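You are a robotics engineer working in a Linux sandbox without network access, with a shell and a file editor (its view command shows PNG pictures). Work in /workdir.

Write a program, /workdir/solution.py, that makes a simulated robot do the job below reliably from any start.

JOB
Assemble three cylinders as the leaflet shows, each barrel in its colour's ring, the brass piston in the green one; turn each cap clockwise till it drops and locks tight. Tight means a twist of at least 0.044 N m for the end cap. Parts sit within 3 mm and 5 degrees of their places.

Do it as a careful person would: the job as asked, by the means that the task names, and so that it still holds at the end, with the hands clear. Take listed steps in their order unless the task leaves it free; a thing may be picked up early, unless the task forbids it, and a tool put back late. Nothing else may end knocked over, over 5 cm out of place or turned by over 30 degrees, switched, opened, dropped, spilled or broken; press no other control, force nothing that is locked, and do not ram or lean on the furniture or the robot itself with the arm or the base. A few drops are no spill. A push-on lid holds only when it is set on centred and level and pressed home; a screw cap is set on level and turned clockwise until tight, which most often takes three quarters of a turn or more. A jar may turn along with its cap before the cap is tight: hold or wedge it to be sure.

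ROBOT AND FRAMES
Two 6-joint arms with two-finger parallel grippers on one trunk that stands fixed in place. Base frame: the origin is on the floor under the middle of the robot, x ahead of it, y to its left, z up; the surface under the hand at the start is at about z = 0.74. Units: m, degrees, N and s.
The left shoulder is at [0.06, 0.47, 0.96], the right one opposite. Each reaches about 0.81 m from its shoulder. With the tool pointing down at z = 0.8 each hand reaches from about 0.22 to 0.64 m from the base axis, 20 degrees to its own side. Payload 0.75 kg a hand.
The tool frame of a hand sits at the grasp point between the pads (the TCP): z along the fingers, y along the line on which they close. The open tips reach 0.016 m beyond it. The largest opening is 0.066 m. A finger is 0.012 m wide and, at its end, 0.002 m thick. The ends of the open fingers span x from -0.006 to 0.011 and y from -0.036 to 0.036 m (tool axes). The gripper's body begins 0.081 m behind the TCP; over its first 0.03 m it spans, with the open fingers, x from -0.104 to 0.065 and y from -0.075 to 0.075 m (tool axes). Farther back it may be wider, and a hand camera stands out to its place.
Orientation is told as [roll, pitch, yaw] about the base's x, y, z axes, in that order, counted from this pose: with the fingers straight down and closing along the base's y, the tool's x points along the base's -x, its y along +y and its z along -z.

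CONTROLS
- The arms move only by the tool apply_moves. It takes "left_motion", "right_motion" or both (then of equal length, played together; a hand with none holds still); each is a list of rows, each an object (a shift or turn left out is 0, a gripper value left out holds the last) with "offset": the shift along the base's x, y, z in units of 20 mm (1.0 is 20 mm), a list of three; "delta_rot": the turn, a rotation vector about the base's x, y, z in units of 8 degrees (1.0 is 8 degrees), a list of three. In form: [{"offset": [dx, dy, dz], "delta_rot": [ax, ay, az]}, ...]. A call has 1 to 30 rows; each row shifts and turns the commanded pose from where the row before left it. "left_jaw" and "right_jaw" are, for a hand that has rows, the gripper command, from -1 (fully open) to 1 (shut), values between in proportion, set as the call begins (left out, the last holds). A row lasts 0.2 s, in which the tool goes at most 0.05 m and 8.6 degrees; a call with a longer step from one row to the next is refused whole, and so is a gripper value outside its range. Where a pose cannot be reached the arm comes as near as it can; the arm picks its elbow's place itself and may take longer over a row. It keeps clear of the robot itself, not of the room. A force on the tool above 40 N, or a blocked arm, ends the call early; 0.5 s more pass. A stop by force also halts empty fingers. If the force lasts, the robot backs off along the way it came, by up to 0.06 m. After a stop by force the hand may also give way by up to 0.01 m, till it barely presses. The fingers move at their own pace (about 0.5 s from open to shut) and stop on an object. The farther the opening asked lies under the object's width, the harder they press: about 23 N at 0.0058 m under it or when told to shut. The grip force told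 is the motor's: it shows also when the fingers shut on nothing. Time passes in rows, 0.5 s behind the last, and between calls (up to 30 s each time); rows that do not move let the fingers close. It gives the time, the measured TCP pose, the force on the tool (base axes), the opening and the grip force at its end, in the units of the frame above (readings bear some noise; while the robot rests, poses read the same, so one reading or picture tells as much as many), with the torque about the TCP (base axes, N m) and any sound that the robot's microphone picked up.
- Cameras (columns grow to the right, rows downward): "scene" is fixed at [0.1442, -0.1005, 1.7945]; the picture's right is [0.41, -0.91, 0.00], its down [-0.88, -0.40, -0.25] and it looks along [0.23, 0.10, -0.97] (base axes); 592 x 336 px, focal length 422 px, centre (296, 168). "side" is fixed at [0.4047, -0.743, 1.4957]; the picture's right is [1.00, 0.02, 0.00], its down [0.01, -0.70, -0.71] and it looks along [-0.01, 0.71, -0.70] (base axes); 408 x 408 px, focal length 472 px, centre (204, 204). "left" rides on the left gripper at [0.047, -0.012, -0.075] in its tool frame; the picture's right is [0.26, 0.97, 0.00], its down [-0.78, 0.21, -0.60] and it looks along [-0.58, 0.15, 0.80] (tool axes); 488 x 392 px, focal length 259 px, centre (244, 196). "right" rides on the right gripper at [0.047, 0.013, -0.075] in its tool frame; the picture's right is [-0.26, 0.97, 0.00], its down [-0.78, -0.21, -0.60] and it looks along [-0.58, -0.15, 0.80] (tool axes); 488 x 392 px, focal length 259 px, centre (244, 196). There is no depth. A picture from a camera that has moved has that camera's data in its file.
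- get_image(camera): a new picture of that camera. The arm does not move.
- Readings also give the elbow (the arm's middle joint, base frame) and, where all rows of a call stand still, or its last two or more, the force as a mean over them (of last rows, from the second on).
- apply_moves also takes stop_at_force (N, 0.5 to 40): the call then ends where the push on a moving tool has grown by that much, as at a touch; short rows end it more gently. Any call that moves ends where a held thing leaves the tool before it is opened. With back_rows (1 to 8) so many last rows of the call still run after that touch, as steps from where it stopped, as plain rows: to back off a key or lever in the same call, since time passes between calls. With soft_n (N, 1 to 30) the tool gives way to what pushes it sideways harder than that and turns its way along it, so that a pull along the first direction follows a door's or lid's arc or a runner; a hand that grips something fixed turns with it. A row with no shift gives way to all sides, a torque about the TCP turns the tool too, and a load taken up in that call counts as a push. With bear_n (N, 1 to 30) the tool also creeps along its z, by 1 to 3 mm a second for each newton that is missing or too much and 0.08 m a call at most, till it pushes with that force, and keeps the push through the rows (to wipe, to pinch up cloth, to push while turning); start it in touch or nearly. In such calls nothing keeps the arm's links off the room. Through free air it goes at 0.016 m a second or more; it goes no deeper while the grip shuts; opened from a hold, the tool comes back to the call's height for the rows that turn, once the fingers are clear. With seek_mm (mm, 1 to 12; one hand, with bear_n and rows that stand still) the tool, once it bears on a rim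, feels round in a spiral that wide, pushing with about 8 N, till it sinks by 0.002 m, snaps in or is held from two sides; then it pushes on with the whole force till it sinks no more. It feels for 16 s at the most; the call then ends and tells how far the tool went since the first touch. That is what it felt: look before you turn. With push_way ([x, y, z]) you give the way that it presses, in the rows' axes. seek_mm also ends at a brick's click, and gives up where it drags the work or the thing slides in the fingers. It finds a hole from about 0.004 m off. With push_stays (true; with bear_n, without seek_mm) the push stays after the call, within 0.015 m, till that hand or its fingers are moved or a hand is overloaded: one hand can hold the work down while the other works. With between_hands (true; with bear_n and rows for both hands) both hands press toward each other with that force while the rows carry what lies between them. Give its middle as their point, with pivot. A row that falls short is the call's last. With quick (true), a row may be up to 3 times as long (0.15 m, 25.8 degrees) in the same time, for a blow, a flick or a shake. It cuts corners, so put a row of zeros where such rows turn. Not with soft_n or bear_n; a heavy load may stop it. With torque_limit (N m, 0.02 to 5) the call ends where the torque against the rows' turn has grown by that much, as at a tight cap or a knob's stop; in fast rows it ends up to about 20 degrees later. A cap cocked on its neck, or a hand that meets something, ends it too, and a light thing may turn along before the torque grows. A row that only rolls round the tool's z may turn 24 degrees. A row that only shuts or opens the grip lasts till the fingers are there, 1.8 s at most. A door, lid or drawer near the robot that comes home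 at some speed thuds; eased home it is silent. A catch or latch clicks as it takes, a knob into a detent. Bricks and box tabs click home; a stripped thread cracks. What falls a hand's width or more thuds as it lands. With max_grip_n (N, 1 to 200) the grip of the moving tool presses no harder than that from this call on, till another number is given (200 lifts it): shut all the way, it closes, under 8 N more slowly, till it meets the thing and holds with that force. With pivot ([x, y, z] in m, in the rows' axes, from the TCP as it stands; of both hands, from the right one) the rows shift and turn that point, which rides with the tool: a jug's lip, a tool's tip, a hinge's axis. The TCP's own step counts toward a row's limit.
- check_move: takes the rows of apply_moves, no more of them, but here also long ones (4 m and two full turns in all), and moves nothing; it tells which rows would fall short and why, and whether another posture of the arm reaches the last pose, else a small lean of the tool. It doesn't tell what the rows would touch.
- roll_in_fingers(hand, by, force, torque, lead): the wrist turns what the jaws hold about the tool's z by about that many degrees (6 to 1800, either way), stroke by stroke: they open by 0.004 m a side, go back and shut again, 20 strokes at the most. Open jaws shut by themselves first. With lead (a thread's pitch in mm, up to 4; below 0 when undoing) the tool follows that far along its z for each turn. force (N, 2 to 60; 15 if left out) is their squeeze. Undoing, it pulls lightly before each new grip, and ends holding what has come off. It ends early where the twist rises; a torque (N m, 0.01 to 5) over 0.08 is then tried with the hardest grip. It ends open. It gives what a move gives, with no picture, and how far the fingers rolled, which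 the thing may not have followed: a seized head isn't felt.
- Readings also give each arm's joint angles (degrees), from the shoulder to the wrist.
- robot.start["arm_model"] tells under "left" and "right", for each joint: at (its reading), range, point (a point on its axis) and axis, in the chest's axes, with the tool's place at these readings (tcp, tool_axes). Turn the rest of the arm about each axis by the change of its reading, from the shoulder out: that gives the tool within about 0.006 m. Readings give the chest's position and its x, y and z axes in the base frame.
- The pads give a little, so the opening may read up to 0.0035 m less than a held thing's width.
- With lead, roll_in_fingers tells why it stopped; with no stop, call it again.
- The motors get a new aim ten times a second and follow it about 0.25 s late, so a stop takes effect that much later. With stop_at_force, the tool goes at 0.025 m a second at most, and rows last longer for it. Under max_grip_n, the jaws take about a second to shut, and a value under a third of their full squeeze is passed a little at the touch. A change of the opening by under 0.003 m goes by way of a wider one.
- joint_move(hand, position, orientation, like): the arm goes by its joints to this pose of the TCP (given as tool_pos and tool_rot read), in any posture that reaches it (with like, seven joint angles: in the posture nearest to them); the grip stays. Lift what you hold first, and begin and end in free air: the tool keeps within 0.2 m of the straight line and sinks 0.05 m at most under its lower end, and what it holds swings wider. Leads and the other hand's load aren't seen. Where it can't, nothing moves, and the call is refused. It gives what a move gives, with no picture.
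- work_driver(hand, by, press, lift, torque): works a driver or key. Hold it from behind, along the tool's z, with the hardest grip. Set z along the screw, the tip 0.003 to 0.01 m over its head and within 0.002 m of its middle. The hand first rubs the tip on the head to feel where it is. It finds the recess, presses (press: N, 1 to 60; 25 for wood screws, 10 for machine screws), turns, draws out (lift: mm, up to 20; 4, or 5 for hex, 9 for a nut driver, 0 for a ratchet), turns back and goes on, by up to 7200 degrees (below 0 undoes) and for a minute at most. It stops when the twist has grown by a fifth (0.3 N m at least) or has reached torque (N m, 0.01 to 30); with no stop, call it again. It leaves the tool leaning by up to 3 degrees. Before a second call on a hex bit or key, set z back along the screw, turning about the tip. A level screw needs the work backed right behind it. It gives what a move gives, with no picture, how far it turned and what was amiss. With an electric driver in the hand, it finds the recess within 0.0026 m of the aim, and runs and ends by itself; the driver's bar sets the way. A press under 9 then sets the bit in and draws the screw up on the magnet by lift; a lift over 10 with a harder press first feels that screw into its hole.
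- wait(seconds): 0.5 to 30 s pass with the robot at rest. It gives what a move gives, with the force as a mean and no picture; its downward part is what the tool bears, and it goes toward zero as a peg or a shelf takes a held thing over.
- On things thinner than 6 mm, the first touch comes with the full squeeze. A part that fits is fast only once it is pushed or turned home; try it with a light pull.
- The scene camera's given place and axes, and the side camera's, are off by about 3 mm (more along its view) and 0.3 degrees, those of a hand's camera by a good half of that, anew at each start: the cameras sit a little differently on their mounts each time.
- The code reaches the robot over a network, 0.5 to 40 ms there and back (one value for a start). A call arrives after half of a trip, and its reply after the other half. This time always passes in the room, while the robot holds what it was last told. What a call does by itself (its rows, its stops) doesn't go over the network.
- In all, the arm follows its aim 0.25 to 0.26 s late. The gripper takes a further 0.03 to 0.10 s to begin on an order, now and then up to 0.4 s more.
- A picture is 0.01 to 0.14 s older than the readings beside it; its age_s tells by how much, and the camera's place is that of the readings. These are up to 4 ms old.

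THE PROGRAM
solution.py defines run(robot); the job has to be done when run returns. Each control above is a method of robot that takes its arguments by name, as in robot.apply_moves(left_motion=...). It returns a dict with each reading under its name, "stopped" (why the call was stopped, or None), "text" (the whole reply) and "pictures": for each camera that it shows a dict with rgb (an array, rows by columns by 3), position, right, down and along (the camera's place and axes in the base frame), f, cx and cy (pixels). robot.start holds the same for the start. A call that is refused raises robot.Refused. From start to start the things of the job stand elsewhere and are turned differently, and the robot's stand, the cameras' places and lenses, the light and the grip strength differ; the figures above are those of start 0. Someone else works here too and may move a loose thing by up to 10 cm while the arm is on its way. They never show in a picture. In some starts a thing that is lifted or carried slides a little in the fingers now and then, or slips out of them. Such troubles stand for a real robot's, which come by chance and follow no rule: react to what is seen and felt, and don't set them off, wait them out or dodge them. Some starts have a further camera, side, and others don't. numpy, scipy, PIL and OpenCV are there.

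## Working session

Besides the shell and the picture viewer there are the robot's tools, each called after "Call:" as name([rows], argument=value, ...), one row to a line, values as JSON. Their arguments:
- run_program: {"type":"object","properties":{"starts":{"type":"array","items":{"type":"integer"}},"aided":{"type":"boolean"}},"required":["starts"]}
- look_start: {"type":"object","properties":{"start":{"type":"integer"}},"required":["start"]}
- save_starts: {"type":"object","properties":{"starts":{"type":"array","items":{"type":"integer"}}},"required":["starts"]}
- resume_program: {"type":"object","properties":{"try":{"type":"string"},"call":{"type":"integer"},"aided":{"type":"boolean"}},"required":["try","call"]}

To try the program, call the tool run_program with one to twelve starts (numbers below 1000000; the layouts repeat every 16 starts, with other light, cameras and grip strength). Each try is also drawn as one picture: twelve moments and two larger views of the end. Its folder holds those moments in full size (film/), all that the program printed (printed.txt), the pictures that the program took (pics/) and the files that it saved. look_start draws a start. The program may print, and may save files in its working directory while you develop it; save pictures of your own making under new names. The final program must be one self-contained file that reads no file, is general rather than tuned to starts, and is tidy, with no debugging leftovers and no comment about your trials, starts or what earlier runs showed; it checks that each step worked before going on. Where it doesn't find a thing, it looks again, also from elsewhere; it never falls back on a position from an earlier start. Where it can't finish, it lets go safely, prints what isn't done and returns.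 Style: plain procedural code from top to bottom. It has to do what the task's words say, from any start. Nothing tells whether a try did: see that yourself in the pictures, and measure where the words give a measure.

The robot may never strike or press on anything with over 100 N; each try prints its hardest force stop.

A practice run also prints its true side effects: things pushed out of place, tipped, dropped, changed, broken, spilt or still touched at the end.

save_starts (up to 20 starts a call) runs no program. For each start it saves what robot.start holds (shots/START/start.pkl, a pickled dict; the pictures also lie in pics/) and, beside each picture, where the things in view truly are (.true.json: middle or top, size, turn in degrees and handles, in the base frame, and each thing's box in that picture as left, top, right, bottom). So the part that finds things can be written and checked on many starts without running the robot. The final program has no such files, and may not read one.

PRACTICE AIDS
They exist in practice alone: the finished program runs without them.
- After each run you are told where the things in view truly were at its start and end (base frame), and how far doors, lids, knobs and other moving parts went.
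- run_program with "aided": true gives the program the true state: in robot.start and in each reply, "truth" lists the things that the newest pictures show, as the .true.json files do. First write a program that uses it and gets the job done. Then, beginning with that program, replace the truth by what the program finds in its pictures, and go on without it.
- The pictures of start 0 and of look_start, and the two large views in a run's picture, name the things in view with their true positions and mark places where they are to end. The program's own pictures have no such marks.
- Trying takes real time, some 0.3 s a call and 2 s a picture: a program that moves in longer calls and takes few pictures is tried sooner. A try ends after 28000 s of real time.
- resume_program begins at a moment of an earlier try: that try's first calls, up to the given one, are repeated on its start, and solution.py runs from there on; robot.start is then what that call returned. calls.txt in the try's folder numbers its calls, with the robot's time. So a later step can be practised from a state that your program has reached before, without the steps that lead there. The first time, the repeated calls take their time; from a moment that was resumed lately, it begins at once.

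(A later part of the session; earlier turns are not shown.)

```bash
cd /workdir && ls && wc -l lib/* exp/* dev/* && cat build.py && cat lib/a_kin.py lib/b_move.py
```

```text
build.py
dev
exp
lib
pics
runs
shots
solution.py
start0
v
    133 lib/a_kin.py
    117 lib/b_move.py
    355 lib/c_see.py
     40 exp/e1.py
     59 exp/e1run.py
     95 exp/e2.py
    119 exp/x.py
     46 dev/L.py
     52 dev/base0.py
     68 dev/devwrap.py
     10 dev/ed.py
     68 dev/fitjig.py
  39237 dev/jigviews.pkl
     18 dev/m.py
     15 dev/mont.py
     19 dev/rect.py
     13 dev/show.py
      7 dev/t1.py
     14 dev/t2.py
     15 dev/t3.py
     25 dev/t4.py
      8 dev/t5.py
     13 dev/t6.py
     45 dev/t7.py
     29 dev/t8.py
     47 dev/t9.py
     45 dev/vis0.py
  40712 total
import sys,glob,re
# build.py [exp/file.py | dev | final] [out]
mode=sys.argv[1]; out=sys.argv[2] if len(sys.argv)>2 else 'solution.py'
src=''.join(open(f).read() for f in sorted(glob.glob('/workdir/lib/*.py')))
if mode=='final': src=''.join(l for l in src.splitlines(True) if not l.rstrip().endswith('#D'))
else:
    if mode!='dev': src+='\n\n'+open(mode).read()
    src+=open('/workdir/dev/devwrap.py').read()
compile(src,out,'exec'); open(out,'w').write(src)
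"""Assembles three cylinders in the jig: barrels, then pistons, then springs, then bayonet caps.

Poses are 4 x 4 matrices in the base frame, lengths are metres and joint angles radians.
"""
import itertools

import cv2
import numpy as np
from scipy.spatial.transform import Rotation

MM = 0.001
DEG = np.pi / 180
TABLE = 0.74
HANDS = ("left", "right")


# ---------------------------------------------------------------- poses

def frame(place=(0, 0, 0), axes=np.eye(3)):
    pose = np.eye(4)
    pose[:3, :3], pose[:3, 3] = axes, place
    return pose


def rot_y(angle):
    c, s = np.cos(angle), np.sin(angle)
    return np.array([[c, 0, s], [0, 1, 0], [-s, 0, c]])


def rot_z(angle):
    c, s = np.cos(angle), np.sin(angle)
    return np.array([[c, -s, 0], [s, c, 0], [0, 0, 1]])


def invert(pose):
    return frame(-pose[:3, 3] @ pose[:3, :3], pose[:3, :3].T)


def carry(pose, points):
    """Points given in the pose's own frame, told in the frame outside it."""
    return np.asarray(points) @ pose[:3, :3].T + pose[:3, 3]


def raised(pose, height):
    return frame((0, 0, height)) @ pose


def nudged(pose, step):
    """The pose shifted by step[:3] and turned on the spot by the rotation vector step[3:]."""
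    return frame(pose[:3, 3] + step[:3], Rotation.from_rotvec(step[3:]).as_matrix() @ pose[:3, :3])


def step_between(a, b):
    turn = Rotation.from_matrix(b[:3, :3] @ a[:3, :3].T).as_rotvec()
    return np.concatenate([b[:3, 3] - a[:3, 3], turn])


def length(vectors):
    return np.linalg.norm(vectors, axis=-1)


def lean(pose):
    """Angle between the pose's z axis and the vertical."""
    return np.arccos(np.clip(pose[2, 2], -1, 1))


def grid(*axes):
    return np.stack(np.meshgrid(*axes, indexing="ij"), -1).reshape(-1, len(axes))


# ---------------------------------------------------------------- arm model

SHOULDER = {"left": np.array([0.06, 0.47, 0.96]), "right": np.array([0.06, -0.47, 0.96])}
UPPER_ARM, FOREARM, WRIST, ELBOW_CRANK = 0.30585, 0.3, 0.1997, 11.227 * DEG
JOINT_SIGNS = {"left": np.array([-1, 1, 1, -1, 1, -1]), "right": np.ones(6)}
JOINT_LOW = np.array([-120, -70, 30, -120, 14, -170]) * DEG
JOINT_HIGH = np.array([120, 66, 160, 120, 120, 170]) * DEG
# Spread of the arm's errors: joint offsets, sag per metre of lever, shift of the stand.
ERROR_SPREAD = np.r_[np.array([1.5, 1, 1, 3, 2, 3]) * DEG, np.array([0.01, 1, 2, 6, 6, 0.01]) * DEG,
                     8 * MM, 8 * MM, 5 * MM]


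def forward(hand, q):
    """Tool pose for the joints waist, shoulder, elbow, forearm roll, wrist pitch and wrist roll."""
    forearm = rot_z(q[0]) @ rot_y(q[1] + q[2])
    axes = forearm @ rot_z(q[3]) @ rot_y(q[4]) @ rot_z(q[5])
    upper = rot_z(q[0]) @ rot_y(q[1] + ELBOW_CRANK)
    return frame(SHOULDER[hand] + UPPER_ARM * upper[:, 2] + FOREARM * forearm[:, 2] + WRIST * axes[:, 2], axes)


def inverse(hand, pose):
    """Joints for a tool pose; beyond reach, those of the stretched arm."""
    wrist = pose[:3, 3] - WRIST * pose[:3, 2] - SHOULDER[hand]
    bend = np.arccos(np.clip((wrist @ wrist - UPPER_ARM ** 2 - FOREARM ** 2) / (2 * UPPER_ARM * FOREARM), -1, 1))
    waist = np.arctan2(wrist[1], wrist[0])
    upper = (np.arctan2(np.hypot(*wrist[:2]), wrist[2])
             - np.arctan2(FOREARM * np.sin(bend), UPPER_ARM + FOREARM * np.cos(bend)))
    rest = (rot_z(waist) @ rot_y(upper + bend)).T @ pose[:3, :3]
    return np.array([waist, upper - ELBOW_CRANK, bend + ELBOW_CRANK, np.arctan2(rest[1, 2], rest[0, 2]),
                     np.arccos(np.clip(rest[2, 2], -1, 1)), np.arctan2(rest[2, 1], -rest[2, 0])])


def jacobian(q, point=(0, 0, 0)):
    """Shift of a point of the tool, and turn of the tool, for a unit turn of each joint."""
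    waist = rot_z(q[0])
    forearm = waist @ rot_y(q[1] + q[2])
    rolled = forearm @ rot_z(q[3])
    tool = rolled @ rot_y(q[4]) @ rot_z(q[5])
    elbow = UPPER_ARM * (waist @ rot_y(q[1] + ELBOW_CRANK))[:, 2]
    wrist = elbow + FOREARM * forearm[:, 2]
    axes = np.array([waist[:, 2], waist[:, 1], waist[:, 1], forearm[:, 2], rolled[:, 1], tool[:, 2]])
    pivots = np.array([np.zeros(3), np.zeros(3), elbow, wrist, wrist, wrist])
    return np.vstack([np.cross(axes, wrist + WRIST * tool[:, 2] + tool @ point - pivots).T, axes.T])


def joint_error(arm, q):
    return arm["errors"][:6] - arm["errors"][6:12] * jacobian(q)[2]


def true_pose(arm, q=None):
    """Where the tool truly is when its joints read q (by default, as they read now)."""
    q = arm["q"] if q is None else q
    return frame(arm["errors"][12:]) @ forward(arm["hand"], q + joint_error(arm, q))


def joints_for(arm, pose):
    """The joint readings at which the tool truly has this pose."""
    q = inverse(arm["hand"], frame(-arm["errors"][12:]) @ pose)
    return q - joint_error(arm, q - arm["errors"][:6])


def in_range(q):
    return bool(np.all((q > JOINT_LOW) & (q < JOINT_HIGH)))


# ---------------------------------------------------------------- motion

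# Half the dead band that friction gives each joint, and the joints' stiffness in N m per radian.
PLAY = np.array([0.17, 0.48, 0.28, 0.1, 0.12, 0.1]) * DEG
STIFFNESS = np.array([45, 260, 240, 60, 55, 10])
FULL_OPENING = 66 * MM
PINCH = np.array([4.2, 0, 12]) * MM


def new_arm(robot, hand):
    arm = {"robot": robot, "hand": hand, "errors": np.zeros(len(ERROR_SPREAD)), "sightings": [],
           "side": np.zeros(6), "lag": np.zeros(6)}
    take_readings(arm, robot.start)
    arm["aim"] = arm["command"] = arm["q"]
    arm["mount"] = invert(forward(hand, arm["q"])) @ camera_pose(robot.start["pictures"][hand])
    return arm


def take_readings(arm, reply):
    """Notes a reply's readings; the tool pose and the joint angles are merged into one set of joints."""
    hand = arm["hand"]
    axes = Rotation.from_euler("xyz", reply[hand + "_tool_rot"], degrees=True).as_matrix() @ rot_y(np.pi)
    q = np.radians(np.delete(reply[hand + "_joint angles"], 2)) * JOINT_SIGNS[hand]
    weight = np.repeat([DEG / MM, 1], 3)
    miss = step_between(forward(hand, q), frame(reply[hand + "_tool_pos"], axes)) * weight
    system = np.vstack([jacobian(q) * weight[:, None], np.eye(6)])
    arm["q"] = q + np.linalg.lstsq(system, np.r_[miss, np.zeros(6)], rcond=None)[0]
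    arm["opening"] = reply[hand + "_grip_width"]
    arm["reply"] = reply


def hold_here(arm):
    """Commands the pose that the arm has, so that its command is known again after a stop."""
    arm["aim"], arm["side"] = arm["q"], np.zeros(6)
    arm["command"] = arm["q"] + arm["lag"]
    pose = forward(arm["hand"], arm["command"])
    angles = Rotation.from_matrix(pose[:3, :3] @ rot_y(np.pi)).as_euler("xyz", degrees=True)
    take_readings(arm, arm["robot"].joint_move(
        hand=arm["hand"], position=pose[:3, 3].tolist(), orientation=angles.tolist(),
        like=list(arm["reply"][arm["hand"] + "_joint angles"])))


def send(arm, rows, **options):
    """Plays the rows; False if the robot stopped them."""
    for first in range(0, len(rows), 30):
        reply = arm["robot"].apply_moves(**{arm["hand"] + "_motion": rows[first:first + 30]}, **options)
        take_readings(arm, reply)
        if reply["stopped"]:
            hold_here(arm)
            return False
    return True


def rows_between(hand, start, end):
    """Rows that lead evenly from one set of joints to another."""
    count = 1
    while True:
        poses = [forward(hand, q) for q in np.linspace(start, end, count + 1)]
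        steps = np.array([step_between(a, b) for a, b in zip(poses, poses[1:])])
        excess = max(length(steps[:, :3]).max() / 0.04, length(steps[:, 3:]).max() / (8.4 * DEG))
        if excess <= 1:
            return [{"offset": (s[:3] / 0.02).tolist(), "delta_rot": (s[3:] / (8 * DEG)).tolist()} for s in steps]
        count = int(np.ceil(count * excess))


def drive(arm, path, rest=2, push=0.0, **options):
    """Follows a list of joint readings, allowing for friction, while bearing down with push newtons."""
    rows = []
    for q, force in zip(path, np.broadcast_to(push, len(path))):
        arm["side"] = np.clip(arm["side"] + (q - arm["aim"]) / (0.02 * DEG), -1, 1)
        command = q + arm["lag"] + arm["side"] * PLAY - force * jacobian(q, PINCH)[2] / STIFFNESS
        rows += rows_between(arm["hand"], arm["command"], command)
        arm["aim"], arm["command"] = q, command
    return send(arm, rows + [{}] * rest, **options)


def note_lag(arm):
    """In free air: learns by how much the joints trail their command."""
    arm["lag"] = np.clip(arm["command"] - arm["side"] * PLAY - arm["q"], -5 * DEG, 5 * DEG)
    arm["aim"] = arm["q"]


def glide(arm, goal, pace=10 * MM, **options):
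    """Moves the tool in a straight line, by pace in each row."""
    start = true_pose(arm, arm["aim"])
    step = step_between(start, goal)
    count = int(max(length(step[:3]) / pace, length(step[3:]) / (7 * DEG))) + 1
    return drive(arm, [joints_for(arm, nudged(start, step * (i + 1) / count)) for i in range(count)], **options)


def settle(arm, goal, across=0.9 * MM, upward=1.6 * MM, point=PINCH, tries=6):
    """In free air: trims the joints till a point of the tool is where the goal pose has it.

    The big joints move in jerks, so the last millimetre is left to the wrist.
    """
    wanted = joints_for(arm, goal)
    weight = np.array([1, 1, 0.3, 0.02, 0.02, 0.02])
    for _ in range(tries):
        note_lag(arm)
        pose = true_pose(arm)
        miss = np.r_[carry(goal, point) - carry(pose, point), step_between(pose, goal)[3:]]
        if length(miss[:2]) < across and abs(miss[2]) < upward and length(miss[3:]) < DEG + across / WRIST:
            return True
        step = wanted - arm["q"]
        free = np.array([abs(step[0]) > 0.22 * DEG, abs(miss[2]) > upward, abs(step[2]) > 0.7 * DEG, 1, 1, 1], bool)
        free[1] |= free[2]
        system = jacobian(arm["q"], point) * free * weight[:, None]
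        if not drive(arm, [arm["q"] + 0.8 * np.linalg.lstsq(system, miss * weight, rcond=None)[0]], rest=1):
            break
    return False


def set_jaws(arm, opening, force=200, rows=4):
    jaw = float(np.clip(1 - 2 * opening / FULL_OPENING, -1, 1))
    return send(arm, [{}] * rows, max_grip_n=force, **{arm["hand"] + "_jaw": jaw})
```

```bash
cd /workdir && cat lib/c_see.py
```

```text
# ---------------------------------------------------------------- shapes

def circle(radius, z, y=0.0, count=None):
    """Points of a level circle, each followed by its tangent."""
    angle = np.linspace(0, 2 * np.pi, count or int(np.clip(radius * 4, 12, 64)), endpoint=False)
    c, s = np.cos(angle), np.sin(angle)
    return np.column_stack([radius * c * MM, (y + radius * s) * MM, np.full_like(c, z * MM), -s, c, 0 * c])


def segment(start, end, count):
    way = np.subtract(end, start)
    points = start + (np.arange(count)[:, None] + 0.5) / count * way
    return np.hstack([points * MM, np.tile(way / length(way), (count, 1))])


def make_shape(edges, tubes=(), walls=()):
    """A shape from millimetres: its edges, the solid tubes (y, outer, inner, bottom, top) that hide
    what lies behind them, and the round walls (radius, bottom, top) whose outlines show."""
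    return {"edges": np.vstack(edges), "tubes": np.reshape(tubes, (-1, 5)) * MM, "walls": list(walls)}


def barrel_shape(bore):
    rims = [(20, 0), (20, 25), (12.55, 23.4), (bore, 23.4)]
    return make_shape([circle(*rim) for rim in rims],
                      [(0, 20, 17.7, 0, 25), (0, 12.55, bore, 0, 23.4), (0, 20, -1, 0, 3)], [(20, 0, 25)])


def piston_shape(disc):
    rims = [(disc, 0), (disc, 4.2), (3.75, 22), (1.5, 22)]
    return make_shape([circle(*rim) for rim in rims], [(0, disc, -1, 0, 4.2), (0, 3.75, -1, 0, 22)],
                      [(disc, 0, 4.2), (3.75, 4.2, 22)])


def jig_shape():
    edges, tubes = [], []
    for y in (-81, 0, 81):
        edges += [circle(27.2, 7.8, y), circle(27.2, 0, y), circle(20.7, 6.45, y), circle(20.7, 0, y)]
        tubes += [(y, 27.2, 22.05, -1, 7.8), (y, 27.2, 20.7, -1, 6.45)]
    for side in (-1, 1):
        edges += [segment((40 * side, -126, 0), (40 * side, 126, 0), 50),
                  segment((-40, 126 * side, 0), (40, 126 * side, 0), 16)]
    return make_shape(edges, tubes)


SHAPES = {
    "jig": jig_shape(),
    "yellow barrel": barrel_shape(10.5), "green barrel": barrel_shape(8.5), "white barrel": barrel_shape(10.5),
    "red piston": piston_shape(10), "brass piston": piston_shape(8),
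    "spring": make_shape([circle(7.5, 0), circle(7.5, 16)], [(0, 7.7, 6.3, 0, 16)], [(7.5, 0, 16)]),
    "cap": make_shape([circle(20, 5), circle(20, 8), circle(5, 8)], [(0, 20, 5, 5, 8)]),
}
COIL = np.array([(7 * np.cos(9 * np.pi * t), 7 * np.sin(9 * np.pi * t), 0.8 + 14.4 * t)
                 for t in np.linspace(0, 1, 91)]) * MM
PLATE = 14 * MM
RING_PITCH = 81 * MM
# One finger in the tool frame, in millimetres, with y counted outward from its pad.
FINGER_EDGES = [((0, 0, 16.6), (5, 0, 16.1), 10), ((-1.3, 0.1, 14.8), (-21, 5.64, -40), 40),
                ((9.9, 4.15, 12), (16.2, 18.8, -20), 30)]
FINGER_CORNERS = np.array([(9.5, 0, 16.3), (-1.2, 0, 16.6), (9.5, 2.6, 16.3), (-1.2, 2.6, 16.6), (-21, 5.6, -40),
                           (18.8, 6, -37), (19.5, 26.6, -37), (-21, 27, -40), (-28, 6, -60), (-28, 30, -60)])
KNUCKLE_CORNERS = np.array([(18.8, 6, -36), (19.5, 27, -36), (27, 5.5, -45), (27, 27, -44), (-28, 6, -60),
                            (-28, 30, -60), (27, 5.5, -62), (27, 30, -62)])


def on_finger(points, side, opening):
    return (np.asarray(points) + (0, opening / 2 / MM, 0)) * (1, side, 1)


def outline(shape, eye):
    """The edges of a shape and the outlines of its walls, seen from a place in its own frame."""
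    pieces = [shape["edges"]]
    for radius, bottom, top in shape["walls"]:
        if length(eye[:2]) > 1.5 * radius * MM:
            for side in (-1, 1):
                angle = np.arctan2(eye[1], eye[0]) + side * np.arccos(radius * MM / length(eye[:2]))
                x, y = radius * np.cos(angle), radius * np.sin(angle)
                count = int((top - bottom) * length(eye[:2]) / length(eye) / 1.5) + 1
                pieces.append(segment((x, y, bottom), (x, y, top), count))
    return np.vstack(pieces)


def hidden(points, eye, tubes):
    """Which points lie behind one of the tubes, seen from the eye."""
    skin = 0.12 * MM
    ray = eye - points
    rise = np.where(abs(ray[:, 2]) < 1e-9, 1e-9, ray[:, 2])
    a = (ray[:, :2] ** 2).sum(1) + 1e-15
    behind = np.zeros(len(points), bool)
    for y, outer, inner, bottom, top in tubes:
        start = points[:, :2] - (0, y)
        b, c = (start * ray[:, :2]).sum(1), (start ** 2).sum(1)
        enter, leave = np.sort(np.clip((np.array([[bottom + skin], [top - skin]]) - points[:, 2]) / rise, 0, 1), 0)
        nearest, first, last = (a * t * t + 2 * b * t + c for t in (np.clip(-b / a, enter, leave), enter, leave))
        behind |= (leave > enter) & (nearest < (outer - skin) ** 2) & (np.sqrt(np.maximum(first, last)) > inner + skin)
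    return behind


# ---------------------------------------------------------------- pictures

def camera_pose(picture):
    axes = np.column_stack([picture["right"], picture["down"], picture["along"]])
    return frame(picture["position"], Rotation.from_matrix(axes).as_matrix())


def make_view(picture, camera):
    image = cv2.GaussianBlur(picture["rgb"].astype(np.float32), (0, 0), 0.6)
    clear = np.zeros(image.shape[:2], np.float32)
    clear[4:-4, 4:-4] = 1
    return {"image": image, "clear": clear, "camera": camera, "f": picture["f"],
            "middle": np.array([picture["cx"], picture["cy"]]) - 0.5}


def project(view, points):
    local = carry(invert(view["camera"]), points)
    return local[..., :2] / np.maximum(local[..., 2:], 2 * MM) * view["f"] + view["middle"]


def sample(image, pixels):
    """The image's values at pixel places of any array shape; zero outside it."""
    flat = pixels.reshape(-1, 2).astype(np.float32)
    padded = np.vstack([flat, np.zeros((1024 - len(flat) % 1024, 2), np.float32)]).reshape(-1, 1024, 2)
    values = cv2.remap(image, padded, None, cv2.INTER_LINEAR).reshape((-1,) + image.shape[2:])
    return values[:len(flat)].reshape(pixels.shape[:-1] + image.shape[2:])


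def hand_view(arm):
    """A new picture from the hand, with the fingers masked out."""
    picture = arm["robot"].get_image(camera=arm["hand"])["pictures"][arm["hand"]]
    tool = true_pose(arm)
    view = dict(make_view(picture, tool @ arm["mount"]), tool=tool, q=arm["q"])
    view.update(call=len(_LOG), opening=arm["opening"])  #D
    for side, corners in itertools.product((-1, 1), (FINGER_CORNERS, KNUCKLE_CORNERS)):
        pixels = project(view, carry(tool, on_finger(corners, side, arm["opening"]) * MM))
        hull = cv2.convexHull(np.round(pixels).astype(np.int32))
        cv2.fillConvexPoly(view["clear"], hull, 0)
        cv2.polylines(view["clear"], [hull], True, 0, 7)
    return view


def visible_edges(view, shape, pose, blockers=()):
    """The outline points that a view should show: in the base frame, in pixels, and their normals."""
    eye = view["camera"][:3, 3]
    edges = outline(shape, carry(invert(pose), eye))
    points = carry(pose, edges[:, :3])
    pixels = project(view, points)
    along = project(view, carry(pose, edges[:, :3] + 0.1 * MM * edges[:, 3:])) - pixels
    normals = along[:, ::-1] * (1, -1) / (length(along)[:, None] + 1e-12)
    shown = sample(view["clear"], pixels) > 0.99
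    for other, place in [(shape, pose), *blockers]:
        shown &= ~hidden(carry(invert(place), points), carry(invert(place), eye), other["tubes"])
    return points[shown], pixels[shown], normals[shown]


def edge_map(view):
    """Strength of the picture's edges, from 0 to 1, times the cosine and sine of their doubled angle."""
    if "edges" not in view:
        dx, dy = (cv2.Sobel(view["image"], cv2.CV_32F, *order, scale=1 / 8) for order in ((1, 0), (0, 1)))
        doubled = np.dstack([(dx * dx - dy * dy).sum(2), 2 * (dx * dy).sum(2)])
        strength = np.sqrt(length(doubled))[..., None] + 1e-6
        view["edges"] = (doubled / (strength * (strength + 6))).astype(np.float32)
    return view["edges"]


def edge_match(view, pixels, normals):
    """How well the picture's edges agree with these, from -1 to 1 at each pixel."""
    doubled = np.stack([normals[..., 0] ** 2 - normals[..., 1] ** 2, 2 * normals[..., 0] * normals[..., 1]], -1)
    return (sample(edge_map(view), pixels) * doubled).sum(-1) * sample(view["clear"], pixels)


def sweep(view, shape, pose, reach, blockers=()):
    """The pose, shifted on the level by up to reach, at which the shape's outline matches best."""
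    points, _, normals = visible_edges(view, shape, pose, blockers)
    pitch = 1.5 * length(pose[:3, 3] - view["camera"][:3, 3]) / view["f"]
    steps = np.arange(-int(reach / pitch), int(reach / pitch) + 1) * pitch
    shifts = grid(steps, steps, [0])
    score = edge_match(view, project(view, points + shifts[:, None]), normals).sum(1)
    return frame(shifts[np.argmax(score - length(shifts))]) @ pose


def edges_near(view, pixels, normals, reach):
    """For each pixel, the distance along its normal to the likeliest edge within reach, or nan."""
    steps = np.arange(-reach - 1, reach + 1.01, 0.5)
    line = pixels[:, None] + steps[:, None] * normals[:, None]
    aside = (normals[:, ::-1] * (1, -1))[:, None]
    profile = sum(sample(view["image"], line + k * aside) for k in (-1, 0, 1)) / 3
    slope = length(profile[:, 2:] - profile[:, :-2])
    before, here, after = slope[:, :-2], slope[:, 1:-1], slope[:, 2:]
    peak = (here > before) & (here >= after) & (here > 4) & (sample(view["clear"], line[:, 2:-2]) > 0.5)
    offsets = steps[2:-2] + 0.25 * (before - after) / np.minimum(before - 2 * here + after, -1e-6)
    merit = peak * here * np.exp(-0.5 * (steps[2:-2] / (0.6 * reach)) ** 2)
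    return np.where(peak.any(1), offsets[np.arange(len(pixels)), merit.argmax(1)], np.nan)


def pixel_slopes(view, points, normals, pivot):
    """Movement of each point along its normal in the picture, for a shift and a turn about the pivot."""
    local = carry(invert(view["camera"]), points)
    depth = local[:, 2:]
    way = np.hstack([normals, -(normals * local[:, :2]).sum(1, keepdims=True) / depth]) * view["f"] / depth
    way = way @ view["camera"][:3, :3].T
    return np.hstack([way, np.cross(points - pivot, way)])


def fit_shape(view, shape, pose, spread, blockers=(), reaches=(4, 3, 2, 2)):
    """Fits a pose to the picture's edges; spread tells how far it may shift (mm) and turn (degrees).

    Gives the pose, the share of the outline that was found, and the information matrix of the fit.
    """
    prior = np.diag(1 / (np.array(spread) * np.repeat([MM, DEG], 3)) ** 2)
    total, share, information = np.zeros(6), 0.0, np.zeros((6, 6))
    for reach in reaches:
        current = nudged(pose, total)
        points, pixels, normals = visible_edges(view, shape, current, blockers)
        if len(points) < 12:
            return pose, 0.0, np.zeros((6, 6))
        offsets = edges_near(view, pixels, normals, reach)
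        found = np.isfinite(offsets)
        slopes = pixel_slopes(view, points[found], normals[found], current[:3, 3])
        target = offsets[found] + slopes @ total
        for scale in np.linspace(reach / 2, reach / 5, 6):
            weight = 1 / (1 + ((target - slopes @ total) / scale) ** 2)
            information = slopes.T @ (slopes * weight[:, None])
            total = np.linalg.solve(information + prior, slopes.T @ (weight * target))
        share = np.sum(abs(target - slopes @ total) < 0.7) / len(points)
    return nudged(pose, total), share, information


def darkness(view, size):
    """How much darker each pixel is than its surroundings, for things thinner than size pixels."""
    if size not in view:
        bright = view["image"] @ np.float32([0.15, 0.35, 0.5])
        disc = cv2.getStructuringElement(cv2.MORPH_ELLIPSE, (size, size))
        around = cv2.morphologyEx(bright, cv2.MORPH_CLOSE, disc)
        view[size] = (around - bright) / (around + 12) * view["clear"]
    return view[size]


def coil_match(view, pose):
    """Correlation between the dark lines in the picture and a spring drawn at this pose."""
    middle = carry(pose, (0, 0, 8 * MM))
    scale = view["f"] * MM / max(carry(invert(view["camera"]), middle)[2], 0.05)
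    half = int(14 * scale) + 2
    corner = np.round(project(view, middle)).astype(int) - half
    window = np.s_[corner[1]:corner[1] + 2 * half, corner[0]:corner[0] + 2 * half]
    clear = view["clear"][window] > 0
    if corner.min() < 0 or clear.shape != (2 * half, 2 * half) or clear.mean() < 0.4:
        return 0.0
    drawn = np.zeros((6 * half, 6 * half), np.uint8)
    wire = np.round(((project(view, carry(pose, COIL)) - corner) * 3 + 1) * 16).astype(np.int32)
    cv2.polylines(drawn, [wire], False, 255, max(1, round(3 * scale - 1)), cv2.LINE_AA, 4)
    drawn = cv2.resize(drawn, clear.shape, interpolation=cv2.INTER_AREA).astype(np.float32)
    a, b = cv2.GaussianBlur(drawn, (0, 0), 0.9)[clear], darkness(view, 4 * int(1.5 * scale) + 5)[window][clear]
    return float(np.mean((a - a.mean()) * b) / ((a.std() + 1) * np.hypot(b.std(), 0.02)))


def fit_spring(view, pose, spread, reach):
    """Fits a spring's pose within reach of a guess; gives the pose and how well it matches."""
    scale = view["f"] * MM / length(pose[:3, 3] - view["camera"][:3, 3])
    steps = np.arange(-reach, reach + 1e-6, 1.2 * MM / scale)
    shifts = grid(steps, steps, [0])
    guesses = []
    for angle in np.arange(0, 360, 45) * DEG:
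        turned = pose @ frame(axes=rot_z(angle))
        dark = sample(darkness(view, 4 * int(1.5 * scale) + 5), project(view, carry(turned, COIL) + shifts[:, None]))
        guesses.append(frame(shifts[np.sqrt(dark).mean(1).argmax()]) @ turned)
    guess = max(guesses, key=lambda p: coil_match(view, p)) @ frame((0, 0, 8 * MM))
    spread = np.r_[np.array(spread) * np.repeat([MM, DEG], 3), 10]

    def placed(x):
        return nudged(guess, x[:6]) @ frame((0, 0, -8 * MM), rot_z(x[6]))

    def merit(x):
        return coil_match(view, placed(x)) - 0.004 * np.sum((x / spread) ** 2)

    ray = guess[:3, 3] - view["camera"][:3, 3]
    moves = np.vstack([np.diag(np.minimum(spread, [0.6 * MM] * 3 + [4 * DEG] * 3 + [25 * DEG])),
                       np.r_[2 * MM * ray / length(ray), np.zeros(4)]])
    best = np.zeros(7)
    for size in (1, 1, 1, 1, 0.5, 0.5, 0.5, 0.25, 0.25):
        for move in moves * size:
            best = max((best, best + move, best - move), key=merit)
    return placed(best), coil_match(view, placed(best))


def locate(view, kind, pose, reach, spread, blockers=()):
    """A part's pose near a guess, and how sure the match is, from 0 to 1."""
    if kind == "spring":
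        return fit_spring(view, pose, spread, reach)
    return fit_shape(view, SHAPES[kind], sweep(view, SHAPES[kind], pose, reach, blockers), spread, blockers)[:2]


# ---------------------------------------------------------------- calibration

def calibrate_camera(arm):
    """Finds how the camera sits on its mount from the edges of the open fingers."""
    edges = [segment(on_finger(start, side, arm["opening"]), on_finger(end, side, arm["opening"]), count)
             for side in (-1, 1) for start, end, count in FINGER_EDGES]
    picture = arm["robot"].get_image(camera=arm["hand"])["pictures"][arm["hand"]]
    view = make_view(picture, arm["mount"])
    points, _, normals = visible_edges(view, make_shape(edges), frame())
    shifts = grid(*[np.arange(-5, 5.1, 0.5) * MM] * 3)
    score = edge_match(view, project(view, points[::3] + shifts[:, None]), normals[::3]).sum(1)
    fingers, share, _ = fit_shape(view, make_shape(edges), frame(shifts[score.argmax()]), (2, 2, 2, 0.02, 0.02, 0.02))
    if share > 0.6:
        arm["mount"] = invert(fingers) @ arm["mount"]
    return share > 0.6


def learn_errors(arm, view, jig, seen, information):
    """Refits the arm's errors to all its sightings of the jig; the newest count most."""
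    tool = jig @ invert(seen) @ view["tool"]
    to_jig = np.eye(6)
    to_jig[:3, 3:] = np.cross(jig[:3, 3] - tool[:3, 3], np.eye(3))
    scatter = np.linalg.inv(to_jig.T @ information @ to_jig + np.eye(6))
    arm["sightings"].append((view["q"], tool, scatter + np.diag(np.repeat([0.7 * MM, 0.25 * DEG], 3) ** 2)))
    for _ in range(2):
        normal, pull = np.diag(ERROR_SPREAD ** -2.0), -arm["errors"] / ERROR_SPREAD ** 2
        for q, pose, spread in arm["sightings"][-40:]:
            joints = jacobian(q + joint_error(arm, q))
            slopes = np.hstack([joints, -joints * jacobian(q)[2], np.eye(6)[:, :3]])
            weighted = slopes.T @ np.linalg.inv(spread)
            normal += weighted @ slopes
            pull += weighted @ step_between(true_pose(arm, q), pose)
        arm["errors"] = arm["errors"] + np.linalg.solve(normal, pull)


def colour_map(view, colour):
    """How much each pixel looks like the colour, from 0 to 1."""
    if colour not in view:
        r, g, b = np.log(view["image"] + 8).transpose(2, 0, 1)
        margins = {
            "green": lambda: np.minimum(g - r - 0.15, g - b) / 0.25,
            "yellow": lambda: np.minimum((g - b - 0.25) / 0.4, np.minimum(0.45 - (r - g), 0.25 - (g - r)) / 0.12),
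        }
        view[colour] = np.clip(margins[colour](), 0, 1) * view["clear"]
    return view[colour]


def find_jig(view):
    """The jig's pose, from a green and a yellow ring one pitch apart, or None."""
    cell = 2 * MM
    places = grid(np.arange(0.15, 0.85, cell), np.arange(-0.5, 0.5, cell), [TABLE + PLATE + 7 * MM])
    pixels = project(view, places).reshape(-1, round(1 / cell), 2)
    radius = length(grid(*[np.arange(-18, 19) * cell / MM] * 2)).reshape(37, 37)
    zones = [(radius > 21) & (radius < 27), radius < 15, (radius > 32) & (radius < 36)]
    kernel = sum(sign * zone / zone.sum() for sign, zone in zip((1, -1, -1), zones))
    green, yellow = (cv2.filter2D(sample(colour_map(view, colour), pixels), -1, kernel).ravel()
                     for colour in ("green", "yellow"))
    middle = places[green.argmax()]
    yellow *= abs(length(places - middle) - RING_PITCH) < 8 * MM
    if min(green.max(), yellow.max()) < 0.35:
        return None
    way = places[yellow.argmax()] - middle
    return frame((*middle[:2], TABLE + PLATE), rot_z(np.arctan2(-way[0], way[1])))
```

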